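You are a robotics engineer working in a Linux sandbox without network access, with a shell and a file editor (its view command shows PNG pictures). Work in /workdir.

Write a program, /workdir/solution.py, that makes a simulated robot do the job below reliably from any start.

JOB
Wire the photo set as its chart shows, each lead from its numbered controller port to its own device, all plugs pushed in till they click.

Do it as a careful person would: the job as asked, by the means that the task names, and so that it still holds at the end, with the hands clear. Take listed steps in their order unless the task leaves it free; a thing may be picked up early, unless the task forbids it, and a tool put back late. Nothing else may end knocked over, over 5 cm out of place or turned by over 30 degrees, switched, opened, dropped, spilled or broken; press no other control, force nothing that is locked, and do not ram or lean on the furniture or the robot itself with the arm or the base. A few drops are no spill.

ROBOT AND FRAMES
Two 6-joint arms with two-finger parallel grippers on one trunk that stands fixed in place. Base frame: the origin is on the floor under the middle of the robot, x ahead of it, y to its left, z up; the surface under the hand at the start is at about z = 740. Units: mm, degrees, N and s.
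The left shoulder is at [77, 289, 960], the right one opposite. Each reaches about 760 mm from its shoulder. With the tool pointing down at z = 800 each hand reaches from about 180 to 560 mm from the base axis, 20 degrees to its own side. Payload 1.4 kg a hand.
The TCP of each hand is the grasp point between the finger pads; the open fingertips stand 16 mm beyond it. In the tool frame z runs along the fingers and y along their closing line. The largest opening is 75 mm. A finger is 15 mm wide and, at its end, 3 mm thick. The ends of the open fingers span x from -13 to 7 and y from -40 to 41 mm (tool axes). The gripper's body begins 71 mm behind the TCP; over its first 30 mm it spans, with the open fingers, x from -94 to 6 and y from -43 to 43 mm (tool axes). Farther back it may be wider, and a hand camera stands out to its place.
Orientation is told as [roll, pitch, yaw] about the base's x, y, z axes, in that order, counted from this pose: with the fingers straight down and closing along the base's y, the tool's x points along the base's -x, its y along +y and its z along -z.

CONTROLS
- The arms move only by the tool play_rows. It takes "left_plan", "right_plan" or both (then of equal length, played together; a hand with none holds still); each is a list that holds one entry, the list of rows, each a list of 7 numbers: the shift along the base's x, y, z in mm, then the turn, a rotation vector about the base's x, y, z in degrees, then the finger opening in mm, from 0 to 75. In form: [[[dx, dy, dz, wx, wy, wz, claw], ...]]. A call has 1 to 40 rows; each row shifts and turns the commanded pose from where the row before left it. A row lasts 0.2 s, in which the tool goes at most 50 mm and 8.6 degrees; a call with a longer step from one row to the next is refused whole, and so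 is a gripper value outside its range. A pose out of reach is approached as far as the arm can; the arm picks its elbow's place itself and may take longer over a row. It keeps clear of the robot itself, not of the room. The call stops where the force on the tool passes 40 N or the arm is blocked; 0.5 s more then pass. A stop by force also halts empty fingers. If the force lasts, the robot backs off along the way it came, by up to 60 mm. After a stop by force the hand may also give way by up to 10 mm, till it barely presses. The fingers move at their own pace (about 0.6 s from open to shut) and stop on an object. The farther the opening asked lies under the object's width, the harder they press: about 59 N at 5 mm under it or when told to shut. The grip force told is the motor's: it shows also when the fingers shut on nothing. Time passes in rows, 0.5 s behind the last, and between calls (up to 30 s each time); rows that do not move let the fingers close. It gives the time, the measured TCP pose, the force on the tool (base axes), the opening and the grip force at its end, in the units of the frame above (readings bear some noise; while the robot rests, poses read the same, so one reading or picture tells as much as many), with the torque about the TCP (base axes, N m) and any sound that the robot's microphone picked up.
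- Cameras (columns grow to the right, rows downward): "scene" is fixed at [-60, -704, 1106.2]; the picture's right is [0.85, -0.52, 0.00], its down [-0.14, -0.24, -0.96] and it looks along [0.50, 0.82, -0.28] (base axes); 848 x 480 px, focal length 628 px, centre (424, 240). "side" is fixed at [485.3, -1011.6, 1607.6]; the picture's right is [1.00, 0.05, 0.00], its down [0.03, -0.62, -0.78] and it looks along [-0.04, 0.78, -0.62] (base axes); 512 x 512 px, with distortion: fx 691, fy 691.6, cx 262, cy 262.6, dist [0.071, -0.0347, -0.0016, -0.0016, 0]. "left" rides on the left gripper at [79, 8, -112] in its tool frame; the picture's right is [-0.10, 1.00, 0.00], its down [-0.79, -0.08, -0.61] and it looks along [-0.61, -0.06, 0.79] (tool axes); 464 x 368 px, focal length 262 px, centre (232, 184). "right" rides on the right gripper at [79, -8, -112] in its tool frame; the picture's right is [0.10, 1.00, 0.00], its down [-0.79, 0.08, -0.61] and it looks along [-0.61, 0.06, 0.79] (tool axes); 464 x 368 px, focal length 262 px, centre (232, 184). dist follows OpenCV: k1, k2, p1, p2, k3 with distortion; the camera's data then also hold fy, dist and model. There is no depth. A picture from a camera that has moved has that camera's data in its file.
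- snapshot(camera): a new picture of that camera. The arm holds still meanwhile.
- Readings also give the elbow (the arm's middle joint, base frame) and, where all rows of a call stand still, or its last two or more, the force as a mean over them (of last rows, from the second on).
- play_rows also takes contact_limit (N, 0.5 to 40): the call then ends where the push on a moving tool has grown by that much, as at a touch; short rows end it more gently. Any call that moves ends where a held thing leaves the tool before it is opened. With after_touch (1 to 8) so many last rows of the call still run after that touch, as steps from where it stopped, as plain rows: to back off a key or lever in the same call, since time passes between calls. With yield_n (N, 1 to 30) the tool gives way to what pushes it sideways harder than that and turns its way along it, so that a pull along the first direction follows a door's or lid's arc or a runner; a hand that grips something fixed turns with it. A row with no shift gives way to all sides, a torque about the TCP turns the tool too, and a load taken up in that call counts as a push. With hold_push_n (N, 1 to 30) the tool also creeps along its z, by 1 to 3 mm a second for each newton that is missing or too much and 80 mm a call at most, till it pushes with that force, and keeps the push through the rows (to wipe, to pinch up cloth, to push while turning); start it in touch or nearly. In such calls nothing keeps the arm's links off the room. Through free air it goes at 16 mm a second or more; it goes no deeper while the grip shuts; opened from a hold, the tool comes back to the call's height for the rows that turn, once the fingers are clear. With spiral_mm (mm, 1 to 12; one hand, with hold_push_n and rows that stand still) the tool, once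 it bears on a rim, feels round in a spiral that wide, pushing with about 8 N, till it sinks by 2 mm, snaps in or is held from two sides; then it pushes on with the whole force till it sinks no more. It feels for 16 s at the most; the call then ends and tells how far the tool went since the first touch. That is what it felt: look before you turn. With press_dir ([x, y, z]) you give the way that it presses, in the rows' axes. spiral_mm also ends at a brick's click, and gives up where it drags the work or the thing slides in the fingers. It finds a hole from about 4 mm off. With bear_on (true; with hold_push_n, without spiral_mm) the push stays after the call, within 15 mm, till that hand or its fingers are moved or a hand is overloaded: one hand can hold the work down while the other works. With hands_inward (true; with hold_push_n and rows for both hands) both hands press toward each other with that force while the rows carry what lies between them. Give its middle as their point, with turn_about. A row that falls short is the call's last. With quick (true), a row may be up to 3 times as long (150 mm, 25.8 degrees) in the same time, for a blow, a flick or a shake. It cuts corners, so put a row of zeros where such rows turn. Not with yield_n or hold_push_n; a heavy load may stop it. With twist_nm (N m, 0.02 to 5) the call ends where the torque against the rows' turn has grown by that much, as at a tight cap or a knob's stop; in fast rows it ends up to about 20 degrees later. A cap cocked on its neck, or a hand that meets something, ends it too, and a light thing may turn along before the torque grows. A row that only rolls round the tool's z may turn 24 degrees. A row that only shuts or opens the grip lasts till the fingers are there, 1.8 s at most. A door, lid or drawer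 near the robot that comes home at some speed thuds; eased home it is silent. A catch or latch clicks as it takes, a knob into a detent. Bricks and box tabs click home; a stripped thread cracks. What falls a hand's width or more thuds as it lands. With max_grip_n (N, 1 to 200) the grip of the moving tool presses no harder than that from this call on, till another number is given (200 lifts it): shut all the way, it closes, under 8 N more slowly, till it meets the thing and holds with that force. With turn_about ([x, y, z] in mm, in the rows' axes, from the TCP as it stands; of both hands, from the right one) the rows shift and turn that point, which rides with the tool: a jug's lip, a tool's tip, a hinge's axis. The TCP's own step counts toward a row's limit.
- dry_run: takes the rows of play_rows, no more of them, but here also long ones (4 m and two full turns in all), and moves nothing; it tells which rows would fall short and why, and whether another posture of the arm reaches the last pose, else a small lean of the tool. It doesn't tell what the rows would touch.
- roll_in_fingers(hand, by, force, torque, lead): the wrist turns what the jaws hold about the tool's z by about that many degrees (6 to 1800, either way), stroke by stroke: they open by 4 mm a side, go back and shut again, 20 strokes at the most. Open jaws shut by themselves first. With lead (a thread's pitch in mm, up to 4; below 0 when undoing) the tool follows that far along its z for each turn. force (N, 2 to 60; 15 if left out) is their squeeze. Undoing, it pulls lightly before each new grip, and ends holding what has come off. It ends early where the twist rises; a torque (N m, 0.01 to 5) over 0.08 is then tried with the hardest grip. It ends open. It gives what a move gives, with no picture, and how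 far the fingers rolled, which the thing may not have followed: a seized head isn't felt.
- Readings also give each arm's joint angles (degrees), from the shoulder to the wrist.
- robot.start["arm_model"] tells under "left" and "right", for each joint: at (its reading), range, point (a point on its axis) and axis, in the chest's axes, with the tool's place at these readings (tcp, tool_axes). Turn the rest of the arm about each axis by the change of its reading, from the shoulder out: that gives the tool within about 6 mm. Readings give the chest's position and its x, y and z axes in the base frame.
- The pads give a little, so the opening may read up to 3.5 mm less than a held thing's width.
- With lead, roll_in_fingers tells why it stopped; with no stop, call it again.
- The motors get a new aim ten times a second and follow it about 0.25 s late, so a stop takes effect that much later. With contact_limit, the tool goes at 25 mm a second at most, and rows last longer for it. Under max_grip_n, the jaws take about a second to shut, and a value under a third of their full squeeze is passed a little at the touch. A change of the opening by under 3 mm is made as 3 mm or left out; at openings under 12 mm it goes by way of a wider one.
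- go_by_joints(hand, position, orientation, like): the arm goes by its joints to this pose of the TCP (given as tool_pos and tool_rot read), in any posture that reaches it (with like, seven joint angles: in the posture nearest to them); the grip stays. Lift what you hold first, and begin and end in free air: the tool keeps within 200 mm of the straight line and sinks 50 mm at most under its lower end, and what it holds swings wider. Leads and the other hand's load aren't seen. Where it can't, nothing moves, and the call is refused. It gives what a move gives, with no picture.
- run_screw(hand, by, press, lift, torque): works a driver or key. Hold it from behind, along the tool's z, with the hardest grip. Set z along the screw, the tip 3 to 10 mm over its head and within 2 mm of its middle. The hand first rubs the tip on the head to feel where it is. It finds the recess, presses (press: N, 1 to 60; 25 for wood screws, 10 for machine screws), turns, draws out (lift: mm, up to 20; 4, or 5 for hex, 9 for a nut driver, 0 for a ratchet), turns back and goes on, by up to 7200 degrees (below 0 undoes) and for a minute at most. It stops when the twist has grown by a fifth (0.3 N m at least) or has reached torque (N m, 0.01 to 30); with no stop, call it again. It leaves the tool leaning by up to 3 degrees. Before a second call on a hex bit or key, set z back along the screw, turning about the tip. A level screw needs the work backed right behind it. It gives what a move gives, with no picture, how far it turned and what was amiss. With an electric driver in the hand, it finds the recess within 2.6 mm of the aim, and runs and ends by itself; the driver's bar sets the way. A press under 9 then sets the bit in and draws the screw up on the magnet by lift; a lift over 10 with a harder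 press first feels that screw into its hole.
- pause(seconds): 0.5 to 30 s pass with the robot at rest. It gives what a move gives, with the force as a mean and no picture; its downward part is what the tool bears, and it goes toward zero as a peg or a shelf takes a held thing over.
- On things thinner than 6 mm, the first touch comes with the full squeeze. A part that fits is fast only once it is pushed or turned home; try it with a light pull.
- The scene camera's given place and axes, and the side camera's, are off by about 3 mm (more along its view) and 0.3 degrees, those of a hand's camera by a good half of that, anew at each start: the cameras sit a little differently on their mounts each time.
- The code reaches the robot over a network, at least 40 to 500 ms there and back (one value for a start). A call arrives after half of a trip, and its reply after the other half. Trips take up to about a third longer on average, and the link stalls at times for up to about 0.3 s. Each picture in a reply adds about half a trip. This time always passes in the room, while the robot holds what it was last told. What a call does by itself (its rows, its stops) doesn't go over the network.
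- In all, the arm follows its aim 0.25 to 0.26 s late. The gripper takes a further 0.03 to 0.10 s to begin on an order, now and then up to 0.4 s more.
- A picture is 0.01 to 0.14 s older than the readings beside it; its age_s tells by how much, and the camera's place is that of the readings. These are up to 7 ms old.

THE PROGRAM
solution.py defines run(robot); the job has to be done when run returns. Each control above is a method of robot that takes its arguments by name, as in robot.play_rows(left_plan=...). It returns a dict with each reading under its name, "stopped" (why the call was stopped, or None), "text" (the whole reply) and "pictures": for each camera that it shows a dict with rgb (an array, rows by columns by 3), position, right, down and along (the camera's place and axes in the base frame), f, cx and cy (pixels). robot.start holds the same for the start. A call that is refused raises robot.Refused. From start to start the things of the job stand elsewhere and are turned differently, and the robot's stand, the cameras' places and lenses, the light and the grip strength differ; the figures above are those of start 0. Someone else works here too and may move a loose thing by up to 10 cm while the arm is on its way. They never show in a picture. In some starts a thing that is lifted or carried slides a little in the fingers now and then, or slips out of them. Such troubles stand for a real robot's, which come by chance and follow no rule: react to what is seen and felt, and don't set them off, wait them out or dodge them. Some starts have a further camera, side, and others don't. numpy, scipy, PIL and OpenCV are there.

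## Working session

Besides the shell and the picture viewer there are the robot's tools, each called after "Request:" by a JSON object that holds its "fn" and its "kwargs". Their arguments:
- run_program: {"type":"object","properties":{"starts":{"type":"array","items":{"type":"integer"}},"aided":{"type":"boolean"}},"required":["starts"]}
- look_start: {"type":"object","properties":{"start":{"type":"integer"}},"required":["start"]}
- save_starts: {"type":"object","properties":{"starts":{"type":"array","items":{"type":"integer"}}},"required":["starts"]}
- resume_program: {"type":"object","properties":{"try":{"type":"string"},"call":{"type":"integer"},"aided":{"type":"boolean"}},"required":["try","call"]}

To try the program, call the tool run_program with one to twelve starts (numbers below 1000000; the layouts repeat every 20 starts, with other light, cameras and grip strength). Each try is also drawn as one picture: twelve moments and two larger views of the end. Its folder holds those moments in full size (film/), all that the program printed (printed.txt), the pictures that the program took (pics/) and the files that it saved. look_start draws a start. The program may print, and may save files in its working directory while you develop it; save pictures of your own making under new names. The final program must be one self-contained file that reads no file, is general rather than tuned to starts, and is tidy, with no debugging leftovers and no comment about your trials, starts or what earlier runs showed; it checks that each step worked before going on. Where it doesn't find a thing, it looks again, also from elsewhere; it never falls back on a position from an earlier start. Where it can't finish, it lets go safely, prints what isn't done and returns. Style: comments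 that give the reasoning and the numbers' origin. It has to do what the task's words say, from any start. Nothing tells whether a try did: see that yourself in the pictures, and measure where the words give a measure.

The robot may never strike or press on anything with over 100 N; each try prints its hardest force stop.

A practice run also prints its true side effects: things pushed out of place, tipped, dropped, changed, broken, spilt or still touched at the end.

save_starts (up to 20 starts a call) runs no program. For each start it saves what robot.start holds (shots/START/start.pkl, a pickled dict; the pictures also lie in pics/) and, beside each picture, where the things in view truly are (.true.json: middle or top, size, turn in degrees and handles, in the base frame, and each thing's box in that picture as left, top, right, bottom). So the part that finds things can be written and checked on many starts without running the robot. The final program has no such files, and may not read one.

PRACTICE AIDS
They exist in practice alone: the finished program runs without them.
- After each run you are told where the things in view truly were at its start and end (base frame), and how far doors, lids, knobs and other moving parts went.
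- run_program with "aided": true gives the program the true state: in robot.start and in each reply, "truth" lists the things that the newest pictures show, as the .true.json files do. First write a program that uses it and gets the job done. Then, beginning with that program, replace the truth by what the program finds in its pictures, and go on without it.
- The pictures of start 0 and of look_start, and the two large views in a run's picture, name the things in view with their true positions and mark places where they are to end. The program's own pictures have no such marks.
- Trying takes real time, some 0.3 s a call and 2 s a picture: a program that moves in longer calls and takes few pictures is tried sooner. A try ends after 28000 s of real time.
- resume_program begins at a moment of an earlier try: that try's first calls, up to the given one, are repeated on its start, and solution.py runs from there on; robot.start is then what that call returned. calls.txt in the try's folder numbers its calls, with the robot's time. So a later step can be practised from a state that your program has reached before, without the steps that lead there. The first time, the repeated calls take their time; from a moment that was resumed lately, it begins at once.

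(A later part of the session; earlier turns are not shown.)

```bash
cd /workdir && ls && wc -l src/*.py && cat build.py && cat dev.py
```

```text
__pycache__
an1.py
an10.py
an2.py
an3.py
an4.py
an5.py
an6.py
an7.py
an8.py
an9.py
armk.py
ba.py
ba11.pkl
ba12.pkl
ba3.pkl
ba6.pkl
build.py
cal1.py
ch.py
ch2.py
ch3.py
ch4.py
charts.pkl
cl.py
cr.py
crop.py
dev.py
edge.py
exp.py
geo.py
grip6.pkl
held.py
hs.py
kin.py
lay.pkl
lays.pkl
lays.py
lib.py
mont.py
o.sh
old
pf.py
pf2.py
pics
plot.py
prep.py
pv.py
refit.py
refit2.py
runs
se.py
shots
show.py
sol.py
solution.py
src
start0
summ.py
sw.py
sw2.py
t1.py
t10.py
t11.py
t12.py
t13.py
t14.pkl
t14.py
t15.pkl
t15.py
t16.py
t17.py
t18.py
t19.py
t2.py
t20.py
t3.out
t3.pkl
t3.py
t4.py
t5.py
t6.py
t7.py
t8.py
t9.pkl
t9.py
view
views.pkl
vv.py
  224 src/1_geometry.py
  278 src/2_vision.py
  367 src/3_arm.py
  448 src/4_hand.py
   90 src/5_chart.py
   47 src/6_run.py
 1454 total
"""build.py [final]: joins src/*.py; dev build keeps the trace lines"""
import glob,sys,re
s=''.join(open(f).read() for f in sorted(glob.glob('/workdir/src/*.py')))
open('/workdir/sol.py','w').write(s.replace('\nX, Y, Z = np.eye(3)','import sys; sys.path.insert(0,"/workdir"); from dev import trace, true_plug, true_held, peek\nX, Y, Z = np.eye(3)',1))
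if sys.argv[1:]==['final']:
    open('/workdir/solution.py','w').write(''.join(l for l in s.splitlines(True) if not l.strip().startswith('trace(')))
else:
    open('/workdir/solution.py','w').write(open('/workdir/sol.py').read()+'\n_run=run\ndef run(robot):\n    import dev\n'+''.join('    '+a+'\n' for a in sys.argv[1:])+'    dev.main(_run,robot)\n')
import numpy as np, pickle, sys, time
np.set_printoptions(precision=1,suppress=True,linewidth=220)
OUT=None; ROB=None; LOG=[]
BEFORE=None
def trace(*a,view=None,arm=None,quiet=False,before=None,**kw):
    global OUT,BEFORE
    if OUT is None: OUT=open('out.txt','w') if ROB else sys.stdout
    pre=f'{ROB.t:.0f}/{ROB.n}' if ROB else ''
    if before is not None: BEFORE=before
    if view is not None and ROB:
        LOG[-1].update(place=view.place.copy(),axes=view.axes.copy(),cal=arm.cal.copy(),frame=arm.frame(),gap=arm.opening(),bearings=view.bearings,local=arm.local); pre+=f' #{len(LOG)-1}'
    if view is not None and not quiet: a+=('shift',arm.pose()-BEFORE)
    if ROB and LOG: LOG[-1].update({k:[tuple(x) if isinstance(x,tuple) else x for x in v] for k,v in kw.items()})
    if not quiet: print(pre,*[round(float(x),2) if isinstance(x,(float,np.floating)) else x for x in a],file=OUT,flush=True)
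class Wrap:
    def __init__(s,r): s.r=r; s.start=r.start; s.Refused=r.Refused; s.t=0; s.n=0; s.truth=r.start.get('truth'); s.last={}
    def __getattr__(s,name):
        def f(**kw):
            r=getattr(s.r,name)(**kw); s.n+=1; s.t=r.get('t',s.t)
            if name=='snapshot':
                s.truth=r.get('truth'); c=kw['camera']; LOG.append(dict(cam=c,pic=r['pictures'][c],truth=s.truth,read=s.last,n=s.n))
            else: s.last={k:v for k,v in r.items() if k not in('pictures','truth','text')}
            return r
        return f
def true_plug(colour,origin,near):
    """truth in the set frame: body middle, heading, tilt"""
    if not ROB or not ROB.truth: return None
    o=np.array([540 if origin[0]>515 else 490,min((-130,-80,-30,20,70),key=lambda v:abs(v-origin[1])),740]); out=[]
    for t in ROB.truth:
        if t['name']==colour+' plug':
            a=np.radians(t['yaw']+90); d=np.array([np.cos(a),np.sin(a),0]); c=np.array(t['centre'])-o-d*(2 if t['size'][2]>48 else 0); out.append(np.r_[c,(t['yaw']+270)%360-180,t['tilt']-90])
    return min(out,key=lambda v:np.linalg.norm(v[:3]-near)) if out else None
def main(run,robot):
    global ROB
    ROB=Wrap(robot); t0=time.time()
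    try: run(ROB)
    finally:
        trace('END real',round(time.time()-t0),'cpu',round(time.process_time())); pickle.dump(dict(start=robot.start,log=LOG),open('log.pkl','wb'))
def true_held(colour,arm):
    """true middle in tool axes from GRIP, true yaw-hand yaw, true pitch"""
    p,R=arm.frame(); t=true_plug(colour,arm.cal[24:27],p)
    return None if t is None else np.r_[R.T@(t[:3]-p),t[3]-arm.pose()[3],t[4],arm.pose()[5]]
PEEK=False
def peek(arm,name):
    """true (out, y, z, yaw, pitch) of the plug at a socket"""
    if not (ROB and ROB.truth and PEEK): return ''
    import sol
    ROB.snapshot(camera=arm.side); m=sol.mouth(name); c=[t for t in (true_plug(k,arm.cal[24:27],m) for k in sol.COLOURS) if t is not None]
    if not c: return ''
    t=min(c,key=lambda t:np.linalg.norm(t[:3]-m+[15,0,0])); return np.r_[-13-t[0],t[1:3]-m[1:],(t[3]+90)%180-90,t[4]]
```

```bash
cd /workdir && cat src/1_geometry.py src/3_arm.py
```

```text
"""Wires the photo set: five leads, each from its controller port to its device.

The set is bolted down as one row of boxes, so it serves as the yardstick: it is found in
the fixed cameras, and each arm then calibrates itself on it with its hand camera.  Every
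plug is picked off the table with the hand leaning back, felt into its socket, and rocked
home under a growing push till it clicks.

Units: mm, degrees, N.  Unless said otherwise, places are in the set's frame: the base's
axes, with the origin on the table under port 3, on the line of the boxes' front faces.
"""
import functools
import itertools
from collections import namedtuple

import cv2
import numpy as np
from scipy.linalg import block_diag

X, Y, Z = np.eye(3)


def turn(vector):
    """Rotation matrix of a rotation vector in degrees."""
    return cv2.Rodrigues(np.radians(np.asarray(vector, float)))[0]


def turn_of(matrix):
    return np.degrees(cv2.Rodrigues(matrix)[0].ravel())


def unit(vectors):
    return vectors / (np.linalg.norm(vectors, axis=-1, keepdims=True) + 1e-9)


def tidy(matrix):
    """The rotation nearest to a matrix of rounded axes."""
    u, _, v = np.linalg.svd(np.asarray(matrix, float))
    return u @ v


def grid(*ranges):
    return np.stack(np.meshgrid(*ranges, indexing="ij"), -1).reshape(-1, len(ranges))


def span(half, step):
    """Even steps from -half to half, zero among them."""
    return np.arange(-round(half / step), round(half / step) + 1) * float(step)


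def wrap(angle):
    return (angle + 180) % 360 - 180


# ---------------------------------------------------------------------------- the set
# Its sizes were measured by fitting boxes to calibrated pictures; good to about 1 mm.

TABLE_HEIGHT = 740.0
Box = namedtuple("Box", "middle axes half pale")


def box(middle, size, roll=0, yaw=0, pale=False):
    return Box(np.array(middle, float), turn(yaw * Z) @ turn(roll * X), np.array(size) / 2, pale)


# Boxes with clean outlines: the cameras are calibrated on these.
LANDMARKS = [
    box((34, 345, 29.4), (68, 68, 56)),                          # foot of the back light
    box((61.3, 200, 29.4), (122.6, 124, 54.5), pale=True),       # turntable
    box((39, 0, 29.4), (78, 198, 56)),                           # controller
    box((28.7, -160, 29.4), (57.4, 61, 54.5), pale=True),        # timer
    box((34, -255, 29.4), (68, 64, 56)),                         # foot of the camera
    box((34, -355, 29.4), (68, 68, 56)),                         # foot of the main light
    box((38.5, 338, 177.2), (98, 15.5, 68), 12, -15),            # head of the back light
    box((38.5, -348, 177.2), (98, 15.5, 68), -12, 10),           # head of the main light
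    box((46.3, -263, 120.7), (81, 31, 52.6)),                    # body of the camera
]
OBSTACLES = LANDMARKS + [
    box((48, -230, 120.7), (42, 36, 42)),                        # lens
    box((62, 200, 63), (112, 112, 16)),                          # platter
    box((35, 345, 100), (12, 12, 90)),                           # the three stems
    box((35, -355, 100), (12, 12, 90)),
    box((35, -255, 76), (16, 16, 40)),
]

# The wide sockets take barrel plugs (10 mm pin), the narrow ones jack plugs (14 mm pin).
Socket = namedtuple("Socket", "y wide pale")
SOCKETS = {
    "port 1": Socket(80, True, False),
    "port 2": Socket(40, True, False),
    "port 3": Socket(0, True, False),
    "port 4": Socket(-40, False, False),
    "port 5": Socket(-80, False, False),
    "back light": Socket(345, True, False),
    "turntable": Socket(200, True, True),
    "timer": Socket(-160, False, True),
    "camera": Socket(-255, False, False),
    "main light": Socket(-355, True, False),
}
SOCKET_HEIGHT = 30.0


def mouth(name):
    return np.array([0, SOCKETS[name].y, SOCKET_HEIGHT])


# A plug's body is a cylinder; a plug is told by this cylinder's middle and by its axis,
# which points to the pin.  Behind the body come 10 mm of strain relief.
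PLUG_RADIUS, PLUG_HALF = 5.75, 13.0
Plug = namedtuple("Plug", "middle axis score")

# The leads' colours as (log red/green, log blue/green), counted from the table's colour,
# which takes out the light's and the camera's cast.
COLOURS = {
    "yellow": (0.03, -0.69),
    "red": (0.86, 0.20),
    "blue": (-0.41, 0.70),
    "green": (-0.53, -0.17),
    "white": (-0.11, 0.27),
}


def distance_to(points, body):
    """Distance of points from a box; below zero inside it."""
    beyond = np.abs((points - body.middle) @ body.axes) - body.half
    return np.linalg.norm(np.maximum(beyond, 0), axis=-1) + np.minimum(beyond.max(-1), 0)


def behind_set(points, eye):
    """Which points the set hides from an eye.  The boxes are shrunk by their edge radius,
    so that they do not hide their own outlines."""
    hidden = np.zeros(len(points), bool)
    for body in OBSTACLES:
        start, ray = (eye - body.middle) @ body.axes, (points - eye) @ body.axes + 1e-9
        one, two = (2.5 - body.half - start) / ray, (body.half - 2.5 - start) / ray
        enter, leave = np.minimum(one, two).max(1), np.maximum(one, two).min(1)
        hidden |= (enter < leave) & (enter < 0.995) & (leave > 0)
    return hidden


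def set_outline(eye, step=5.0, radius=2.5):
    """The set's outline as seen from an eye: points, outward normals, tangents, paleness."""
    parts = []
    for body in LANDMARKS:
        local_eye = (eye - body.middle) @ body.axes
        for along, signs in itertools.product(range(3), itertools.product((-1, 1), repeat=2)):
            corner = np.insert(np.array(signs, float), along, 0)
            tangent, core = np.eye(3)[along], corner * (body.half - radius)
            normal = unit(np.cross(local_eye - core, tangent))
            normal *= np.sign(normal @ corner)
            if (normal * corner).min() < 0:      # this rounded edge is not on the outline
                continue
            reach = body.half[along] - radius - 1
            run = np.linspace(-reach, reach, max(2, int(2 * reach / step)))[:, None]
            points = (core + radius * normal + run * tangent) @ body.axes.T + body.middle
            rest = np.r_[body.axes @ normal, body.axes @ tangent, body.pale]
            parts.append(np.c_[points, np.tile(rest, (len(run), 1))])
    rows = np.concatenate(parts)
    rows = rows[~behind_set(rows[:, :3], eye)]
    return rows[:, :3], rows[:, 3:6], rows[:, 6:9], rows[:, 9] > 0


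# --------------------------------------------------------------------------- the hand
# A pose is (x, y, z, yaw, roll, tilt): the place of GRIP, the way the hand faces, its lean
# to the side, and its lean back from fingers straight down.

DOWN = np.diag([-1.0, 1.0, -1.0])
# Where a lying plug's axis passes between the pads when the leaning fingertips are on the
# table (tool axes).
GRIP = np.array([-3.0, 0.0, 14.9])
# Cuts through a finger, taken from its outline in pictures: tool z, front x, thickness.
FINGER = [(17, -7, 3), (0, -19, 5), (-14, -35, 8.5), (-31, -55, 15.5), (-42, -75, 20),
          (-48, -98, 23), (-57, -98, 24)]
# The rest of the hand as (low corner, high corner): slide, motor, wrist, camera, its stalk.
PALM = [((-98, -43, -85), (6, 43, -57)), ((-95, -30, -108), (-17, 30, -85)),
        ((-78, -34, -200), (-12, 34, -108)), ((70, -22, -136), (100, 22, -106)),
        ((-12, -12, -127), (70, 12, -115))]


def attitude(yaw, roll, tilt):
    return turn(yaw * Z) @ turn(roll * X) @ turn(-tilt * Y) @ DOWN


def angles_of(rotation):
    m = rotation @ DOWN
    return np.degrees([np.arctan2(-m[0, 1], m[1, 1]), np.arcsin(m[2, 1]),
                       np.arctan2(m[2, 0], m[2, 2])])


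def held_axis(tilt):
    """The axis of a held plug that is level when the hand leans back by tilt (tool axes)."""
    return attitude(0, 0, tilt).T @ X


def hand_pieces(gap):
    """The hand as convex pieces of 2 x 2 x 2 corners in tool axes, fingers first."""
    pieces = []
    for side in (-1, 1):
        cuts = [[[(x, side * (gap / 2 + y), z) for y in (0, thick)] for x in (front, 5)]
                for z, front, thick in FINGER]
        pieces += [np.array(pair, float) for pair in zip(cuts, cuts[1:])]
    return pieces + [grid(*zip(low, high)).reshape(2, 2, 2, 3) for low, high in PALM]


@functools.cache
def hand_skin(gap):
    """Points at most 8 mm apart all over the hand, counted from GRIP."""
    points = []
    for corners in hand_pieces(gap):
        counts = [int(np.linalg.norm(np.diff(corners, axis=k), axis=-1).max() / 8) + 2
                  for k in range(3)]
        mix = grid(*[np.linspace(0, 1, n) for n in counts])
        mix = mix[((mix == 0) | (mix == 1)).any(1)]
        weights = np.stack([1 - mix, mix], -1)
        points.append(np.einsum("ni,nj,nk,ijkx->nx", *weights.transpose(1, 0, 2), corners))
    return np.concatenate(points) - GRIP


def clearance(points):
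    """Least distance between some points and the set; 100 stands for far."""
    middle = points.mean(0)
    near = [body for body in OBSTACLES if distance_to(middle, body) < 250]
    return min([distance_to(points, body).min() for body in near] + [100.0])


# ---------------------------------------------------------------------------- the arms

JOINTS = [0, 1, 3, 4, 5, 6]          # the readings list seven; the third does not move
# Joint stiffness in N m / rad, measured by pushing on the table.  At the fingertips that is
# only about 0.2 N / mm, so pushes have to be commanded as joint offsets.
STIFFNESS = np.array([80.0, 80, 80, 15, 10, 10])
# Friction stops a joint this many degrees short of its command, going up and going down.
LAG = np.array([[0.4, 1.25, 0.7, 1.1, 1.15, 0.95], [-0.4, -1.25, -1.3, -1.2, -0.8, -0.95]])

# The calibration.  Per joint, in degrees: its zero, its sag per N m and half its gear's play.
# Then the camera's seat (shift, turn), the set's origin, and the lean of the whole arm.
ZERO, SAG, PLAY, SEAT = (slice(k, k + 6) for k in (0, 6, 12, 18))
ORIGIN, LEAN = slice(24, 27), slice(27, 30)
# What to expect of these and how much they vary, from fits of hand pictures to the set.
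USUAL = np.r_[[0.0] * 6, 0.04, 0.04, 0.04, 0.5, 0.35, 0.35, 0.18, 0, 0, 0.2, 0.22, 0.22,
              [0] * 9, 0.1, -0.8, 0]
SPREAD = np.r_[1, 1, 1, 3, 2.5, 2.5, 0.01, 0.03, 0.04, 0.15, 0.15, 0.01,
               0.07, 0.01, 0.01, 0.25, 0.2, 0.25, [1.5] * 3, [0.2] * 3, 10, 6, 3, [0.25] * 3]
# What the calibration leaves unexplained in any one posture, per joint.
LOCAL_SPREAD = np.array([0.13, 0.08, 0.1, 0.27, 0.23, 0.28])

NO_FORCE = np.zeros(3)
Chain = namedtuple("Chain", "place tool jacobian gravity pivots axes")


class Arm:
    """One arm, steered by the true angles of its links ("links") rather than by its
    motors' readings ("motors"), which are off by several degrees."""

    def __init__(self, robot, side, origin):
        self.robot, self.side, self.reply = robot, side, robot.start
        model, chest = robot.start["arm_model"][side], np.array(robot.start["chest position"])
        self.at = np.array(model["at"])[JOINTS]
        self.limits = np.array(model["range"])[JOINTS].T
        self.points = np.array(model["point"])[JOINTS] + chest
        self.axes = unit(np.array(model["axis"])[JOINTS])
        self.tcp, self.tool = model["tcp"] + chest, tidy(model["tool_axes"]).T
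        self.cal, self.cov, self.local = USUAL.copy(), np.diag(SPREAD ** 2), np.zeros(6)
        self.cal[ORIGIN] = origin
        self.motors, self.lag = self.at, LAG.copy()
        self.drift = np.zeros(6)         # from -1 to 1: the way that each motor last went
        self.strain = np.zeros(6)        # the joints' torques for the push that is commanded
        self.tug = np.zeros(6)           # joint offsets that make up for a held lead's pull
        self.gap, self.heard, self.in_doubt = 75, "", True
        self.read(self.reply)
        self.command = self.motors
        place, rotation = self.chain(self.motors)[:2]
        view = View(robot.start["pictures"][side])
        self.seat = rotation.T @ (view.place - place), rotation.T @ view.axes.T

    # ---- kinematics

    def chain(self, angles, point=np.zeros(3)):
        """The arm's model at some joint angles, in the base frame: a tool point's place, the
        tool's axes, the point's Jacobian (mm and degrees per degree), gravity's torques."""
        rotation, shift, pivots, axes = np.eye(3), np.zeros(3), np.zeros((6, 3)), np.zeros((6, 3))
        for j in range(6):
            pivots[j], axes[j] = rotation @ self.points[j] + shift, rotation @ self.axes[j]
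            step = turn(axes[j] * (angles[j] - self.at[j]))
            rotation, shift = step @ rotation, step @ (shift - pivots[j]) + pivots[j]
        tcp, tool = rotation @ self.tcp + shift, rotation @ self.tool
        place = tcp + tool @ point
        # Rough weights (N) of the links will do, since the sag per N m is calibrated.
        middles = np.array([(pivots[1] + pivots[2]) / 2, (pivots[2] + pivots[3]) / 2,
                            pivots[4], pivots[5], tcp + tool @ [-35, 0, -95]])
        carried = np.triu(np.tile([12.0, 9, 4, 4, 7], (6, 1)), -1)
        levers = carried @ middles - carried.sum(1)[:, None] * pivots
        gravity = (levers[:, 0] * axes[:, 1] - levers[:, 1] * axes[:, 0]) / 1000
        jacobian = np.c_[np.radians(np.cross(axes, place - pivots)), axes].T
        return Chain(place, tool, jacobian, gravity, pivots, axes)

    def solve(self, place, rotation, angles, point=np.zeros(3)):
        """Joint angles near the given ones for a pose of the model, or None."""
        for _ in range(30):
            at, tool, jacobian = self.chain(angles, point)[:3]
            miss = np.r_[place - at, turn_of(rotation @ tool.T)]
            if np.abs(miss).max() < 0.005:
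                return angles
            step = np.linalg.solve(jacobian.T @ jacobian + 1e-4 * np.eye(6), jacobian.T @ miss)
            angles = angles + step * min(1, 15 / np.abs(step).max())
        return None

    def in_set(self, places, cal):
        """Places of the model, taken into the set's frame."""
        return (places - self.points[1]) @ turn(cal[LEAN]).T + self.points[1] - cal[ORIGIN]

    def bearings(self, motors, drift):
        """What ZERO, SAG and PLAY are multiplied by.  A link trails its motor across the
        gear's play, unless a load of over about 0.15 N m holds it to one side."""
        load = self.chain(motors).gravity - self.strain
        return np.array([np.ones(6), load, np.tanh(load / 0.12 - 1.2 * drift)])

    def offsets(self, motors, drift):
        return (self.cal[:SEAT.start].reshape(3, 6) * self.bearings(motors, drift)).sum(0) + self.local

    def links(self):
        return self.motors + self.offsets(self.motors, self.drift)

    def frame(self):
        """The true place of GRIP and the tool's true axes."""
        place, rotation = self.chain(self.links(), GRIP)[:2]
        return self.in_set(place, self.cal), turn(self.cal[LEAN]) @ rotation

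    def pose(self):
        place, rotation = self.frame()
        return np.r_[place, angles_of(rotation)]

    def links_for(self, pose, near=None):
        """Link angles for a pose, or None if it is too far.  Without near, the search starts
        from a plain posture that faces the place."""
        back, away = turn(-self.cal[LEAN]), pose[:3] + self.cal[ORIGIN] - self.points[1]
        if near is None:
            bearing = np.degrees(np.arctan2(away[1], away[0]))
            near = np.array([bearing, 40, 95, 30, 90, wrap(bearing - pose[3])])
        return self.solve(self.points[1] + back @ away, back @ attitude(*pose[3:]), near, GRIP)

    def within(self, links, margin):
        return np.clip(links, *(self.limits + self.cal[ZERO] + [[margin], [-margin]]))

    def room(self, links, skin):
        """Least distance from the set of the hand's skin, and of the wrist's motors and the
        forearm's end, which are taken as balls of 46 mm radius."""
        place, tool, _, _, pivots, axes = self.chain(links, GRIP)
        motor = pivots[4] + 22 * axes[4] * np.sign(axes[4] @ (pivots[4] - pivots[5]))
        balls = np.array([motor, pivots[3], 0.75 * pivots[3] + 0.25 * pivots[2]])
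        return min(clearance(self.in_set(place + skin @ tool.T, self.cal)),
                   clearance(self.in_set(balls, self.cal)) - 46)

    def fits(self, pose, skin, room):
        """Whether the arm can take a pose, 4 degrees inside its limits and clear of the set."""
        links = self.links_for(pose)
        return (links is not None and (self.within(links, 4) == links).all()
                and self.room(links, skin) > room)

    # ---- moving

    def track(self, motors):
        self.drift = np.clip(self.drift + (motors - self.motors) / 0.25, -1, 1)
        self.motors = motors

    def read(self, reply):
        """Takes the motors' angles from the tool's pose, which is told more finely."""
        roll, pitch, yaw = reply[self.side + "_tool_rot"]
        rotation = turn(yaw * Z) @ turn(pitch * Y) @ turn(roll * X) @ DOWN
        rough = np.array(reply[self.side + "_joint angles"])[JOINTS]
        fine = self.solve(np.array(reply[self.side + "_tool_pos"]), rotation, rough)
        self.reply = reply
        self.track(rough if fine is None else fine)

    def send(self, commands, **options):
        """Plays joint commands, one to a row, and notes what was heard.  A stop ends it."""
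        rows, (place, rotation) = [], self.chain(self.command)[:2]
        for command in commands:
            new_place, new_rotation = self.chain(command)[:2]
            step = np.r_[new_place - place, turn_of(new_rotation @ rotation.T)]
            parts = int(max(np.linalg.norm(step[:3]) / 48, np.linalg.norm(step[3:]) / 8.3)) + 1
            rows += [(step / parts).tolist() + [float(self.gap)]] * parts
            place, rotation = new_place, new_rotation
        self.command = commands[-1]
        for first in range(0, len(rows), 40):
            plan = {self.side + "_plan": [rows[first:first + 40]]}
            self.read(self.robot.play_rows(**plan, **options))
            self.heard += str(self.reply.get("heard") or "")
            if self.reply["stopped"]:            # the robot then drops its command
                trace("STOPPED", self.reply["stopped"][:90], self.reply[self.side + "_contact_force"])
                self.command, self.strain = self.motors, np.zeros(6)
                return False
        return True

    def resync(self):
        """Rows add to a command that the robot may have cut short without a word (near its
        limits or its other arm).  This states the command anew; it needs free air."""
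        place, rotation = self.chain(self.command)[:2]
        m = rotation @ DOWN
        angles = np.arctan2(m[2, 1], m[2, 2]), -np.arcsin(m[2, 0]), np.arctan2(m[1, 0], m[0, 0])
        try:
            self.read(self.robot.go_by_joints(
                hand=self.side, position=place.tolist(), orientation=np.degrees(angles).tolist(),
                like=np.insert(self.command, 2, 0).tolist()))
            self.in_doubt = False
        except self.robot.Refused:
            trace("REFUSED resync")
            self.in_doubt = True

    def path(self, poses, step):
        """Link angles through poses, as far as the joints' limits allow, or None if one of them
        is out of reach.  The way is straight; where it cannot be, the joints turn evenly."""
        start, path = self.pose(), [self.links()]
        for pose in poses:
            change, end, leg = pose - start, self.links_for(pose), [path[-1]]
            if end is None:
                return None
            count = int(max(np.linalg.norm(change[:3]) / step, np.linalg.norm(change[3:]) / 6)) + 1
            while leg[-1] is not None and len(leg) <= count:
                leg.append(self.links_for(start + change * len(leg) / count, leg[-1]))
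            if leg[-1] is None or np.abs(leg[-1] - end).max() > 5:
                leg = np.linspace(leg[0], end, max(count, int(np.abs(end - leg[0]).max() / 6)) + 1)
            path += [self.within(links, 2.5) for links in leg[1:]]
            start = pose
        return path[1:]

    def follow(self, path, force=NO_FORCE, point=GRIP):
        """Moves through link angles and tells whether it could.  Each joint is commanded ahead
        by its lag in the way that it goes, and by as much as makes a tool point, if that is
        held back, push with a force (one, or one to a row).  That sets in over three rows."""
        held, lag, drift = self.links(), self.lag.mean(0), self.drift
        commands, run, before = [], np.zeros(6), self.strain
        for k, (links, push) in enumerate(zip(path, np.broadcast_to(force, (len(path), 3)))):
            change = np.where(np.abs(links - held) > 0.12, links - held, 0)
            run = np.where(change * run < 0, 0, run) + change
            lag = np.where(change > 0, self.lag[0], np.where(change < 0, self.lag[1], lag))
            held, drift = held + change, np.where(change != 0, np.sign(change), drift)
            strain = np.degrees(self.chain(links, point).jacobian[:3]).T @ push / 1000
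            self.strain = before + (strain - before) * min(1, (k + 1) / min(3, len(path)))
            motors = held - self.offsets(held - self.cal[ZERO], drift)
            commands.append(motors + lag + self.tug + np.degrees(self.strain / STIFFNESS))
        self.in_doubt |= np.abs(force).max() > 10
        if not self.send(commands):
            return False
        self.drift = np.where(np.abs(run) > 1.5, drift, self.drift)
        # In free air, what a joint falls short by is its own friction, or a held lead's tug.
        short = (motors - self.motors) * (not force.any())
        if self.gap == 0:
            self.tug = np.clip(self.tug + 0.6 * short * (np.abs(run) > 0.3), -2.5, 2.5)
        else:
            self.lag += 0.3 * np.array([run > 1, run < -1]) * np.clip(short, -0.5, 0.5)
            self.lag = np.clip(self.lag, LAG - 0.7, LAG + 0.7)
        return True

    def move(self, pose, step, force=NO_FORCE, point=GRIP):
        """Moves in a straight line, step mm to a row.  Tells whether it could."""
        path = self.path([pose], step)
        done = path is not None and self.follow(path, force, point)
        trace("  move", pose, "miss", self.pose() - pose, "" if done else "FAILED")
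        return done

    def travel(self, goal, step=30.0):
        """Goes to a pose: straight, or drawn back from the row, or also raised and upright.
        It takes the first way that keeps 15 mm off the set (or what its ends allow), or else
        the roomiest that does not touch.  Tells whether it got there."""
        if self.in_doubt:
            self.resync()
        self.local = np.zeros(6)
        start, skin = self.pose(), hand_skin(max(self.gap, 12))
        if self.gap == 0:                        # a held plug sticks out by 27 mm
            skin = np.r_[skin, [27 * held_axis(start[5])]]
        goal, routes = np.r_[goal[:3], wrap(goal[3]), goal[4:]], [[]]
        for back, height, lean in ((-80, 0, 1), (-140, 0, 1), (-170, 130, 0.3)):
            one, two = (np.r_[min(p[0], back), p[1], max(p[2], height), p[3], p[4:] * lean]
                        for p in (start, goal))
            routes += [[one], [two], [one, two]]
        best, most, first = None, -np.inf, self.room(self.links(), skin)
        for route in routes:
            path = self.path(route + [goal], step)
            rooms = [self.room(links, skin) for links in path or []]
            if rooms and min(rooms) > most:
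                best, most = path, min(rooms)
                if most > min(15, first - 1, rooms[-1] - 1):
                    break
        done = most > min(0, first - 2) and self.follow(best + best[-1:])     # one row to settle
        miss = np.linalg.norm(self.pose()[:3] - goal[:3])
        trace("  travel", self.side, goal, len(route), most, "miss", self.pose() - goal, "" if done else "FAILED")
        self.in_doubt = miss > 8
        return done and miss < 25

    def grip(self, gap, **options):
        """Sets the opening and waits for the fingers."""
        self.gap, self.tug = gap, np.zeros(6)
        self.send([self.command], **options)

    def opening(self):
        return self.reply[self.side + "_finger_gap"]

    # ---- looking

    def snap(self):
        """A picture by the hand camera, its own hand marked, placed by the calibration."""
        view = View(self.robot.snapshot(camera=self.side)["pictures"][self.side])
        rotation = view.axes.T @ self.seat[1].T
        place = view.place - rotation @ self.seat[0]
        motors = self.solve(place, rotation, self.motors)      # it may have crept since
        self.track(self.motors if motors is None else motors)
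        view.motors, view.bearings = self.motors, self.bearings(self.motors, self.drift)
        view.cover([place + piece @ rotation.T for piece in hand_pieces(self.opening())[:-3]], 4)
        self.aim(view, self.cal, self.local)
        trace("  snap", view=view, arm=self, quiet=True)
        return view

    def aim(self, view, cal, local):
        """Places a view's camera by a calibration.  Gives the change of its place and axes
        with each number of cal and local."""
        links = view.motors + (cal[:SEAT.start].reshape(3, 6) * view.bearings).sum(0) + local
        place, rotation, jacobian = self.chain(links, self.seat[0] + cal[SEAT][:3])[:3]
        view.place = self.in_set(place, cal)
        view.axes = (turn(cal[LEAN]) @ rotation @ turn(cal[SEAT][3:]) @ self.seat[1]).T
        leaning = np.r_[np.radians(np.cross(np.eye(3), place - self.points[1])).T, np.eye(3)]
        return np.hstack([jacobian * row for row in view.bearings]
                         + [block_diag(rotation, rotation), -np.eye(6, 3), leaning, jacobian])

    def fit(self, views, reaches, cal):
        """Refines a calibration till the set lies on the views, searching ever more narrowly.
        Gives it, its covariance, the views' own joint offsets, and their counts of fit."""
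        size = len(cal)
        prior = block_diag(np.linalg.inv(self.cov), *[np.diag(LOCAL_SPREAD ** -2)] * len(views))
        mean, state = (np.r_[start, np.zeros(6 * len(views))] for start in (self.cal, cal))
        for reach in reaches:
            matrix, pull, counts = prior.copy(), prior @ (mean - state), []
            for k, view in enumerate(views):
                part = np.r_[:size, size + 6 * k:size + 6 * k + 6]
                slopes = self.aim(view, state[:size], state[part[size:]])
                own_matrix, own_pull, *count = view.match_set(reach)
                matrix[np.ix_(part, part)] += slopes.T @ own_matrix @ slopes
                pull[part] += slopes.T @ own_pull
                counts.append(count)
            state = state + np.linalg.solve(matrix, pull)
        return (state[:size], np.linalg.inv(matrix)[:size, :size], state[size:].reshape(-1, 6),
                np.array(counts))

    def first_guess(self, view):
        """A rough calibration from one view: the best turn of the hand, up to 8 degrees."""
        slopes = self.aim(view, self.cal, np.zeros(6))[:, :len(self.cal)]
        points, normals, tangents, _ = set_outline(view.place, step=8)
        pixels, sides = view.across(points, normals, tangents)
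        keep = (np.abs(pixels - view.centre) < view.centre + 40).all(1)
        turns = grid(span(8, 0.7), span(8, 0.7), span(7, 1.4)) @ view.axes
        rotations = np.array([turn(vector) for vector in turns])
        pivot = view.place + 137 * view.axes[2]               # about the fingertips
        places = pivot + rotations @ (view.place - pivot)
        local = (points[keep] - places[:, None]) @ rotations @ view.axes.T
        best = view.edge_votes([view.pixels(local)], sides[keep]).argmax()
        doubt = slopes @ self.cov @ slopes.T + np.diag([10.0, 10, 10, 1, 1, 1]) ** 2
        change = np.r_[places[best] - view.place, turns[best]]
        return self.cal + self.cov @ slopes.T @ np.linalg.solve(doubt, change)

    def calibrate(self, views):
        """The first calibration.  Each view gives a guess; the one that leads to the best fit
        of all views wins.  Tells whether the set was really seen."""
        results = []
        for view in views:
            guess = self.fit([view], (14, 10, 8, 6, 4), self.first_guess(view))[0]
            results.append(self.fit(views, (14, 12, 10, 8, 6, 4, 3, 2), guess))
        cal, cov, locals_, counts = max(results, key=lambda result: result[3][:, 0].sum())
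        trace("  cal", (counts[:, 0] / np.maximum(counts[:, 1], 1)).round(2).tolist(), [int(r[3][:, 0].sum()) for r in results])
        if counts[:, 0].sum() < 0.5 * counts[:, 1].sum() + 50:
            return False
        self.cal, self.cov = cal, cov
        for view, local in zip(views, locals_):
            self.aim(view, cal, local)
        return True

    def look(self):
        """A picture that also corrects the calibration, if enough of the set fits in it.
        A good fit takes in three quarters of the outline; below that it searches more widely."""
        view = self.snap()
        best = self.fit([view], (9, 7, 5, 4, 3, 2), self.cal)
        if best[3][0, 0] < 0.75 * best[3][0, 1]:
            wider = self.fit([view], (22, 18, 14, 11, 9, 7, 5, 4, 3, 2), self.cal)
            best = wider if wider[3][0, 0] > 1.1 * best[3][0, 0] else best
        cal, cov, (local,), ((fitting, seen),) = best
        trace("", before=self.pose(), quiet=True)
        if fitting > 0.5 * seen + 8:
            self.cal, self.cov, self.local = cal, cov, local
        self.aim(view, self.cal, self.local)
        trace("  look", int(fitting), int(seen), "rings", len(view.ring_matches()[0]) // 2, view=view, arm=self)
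        return view
```

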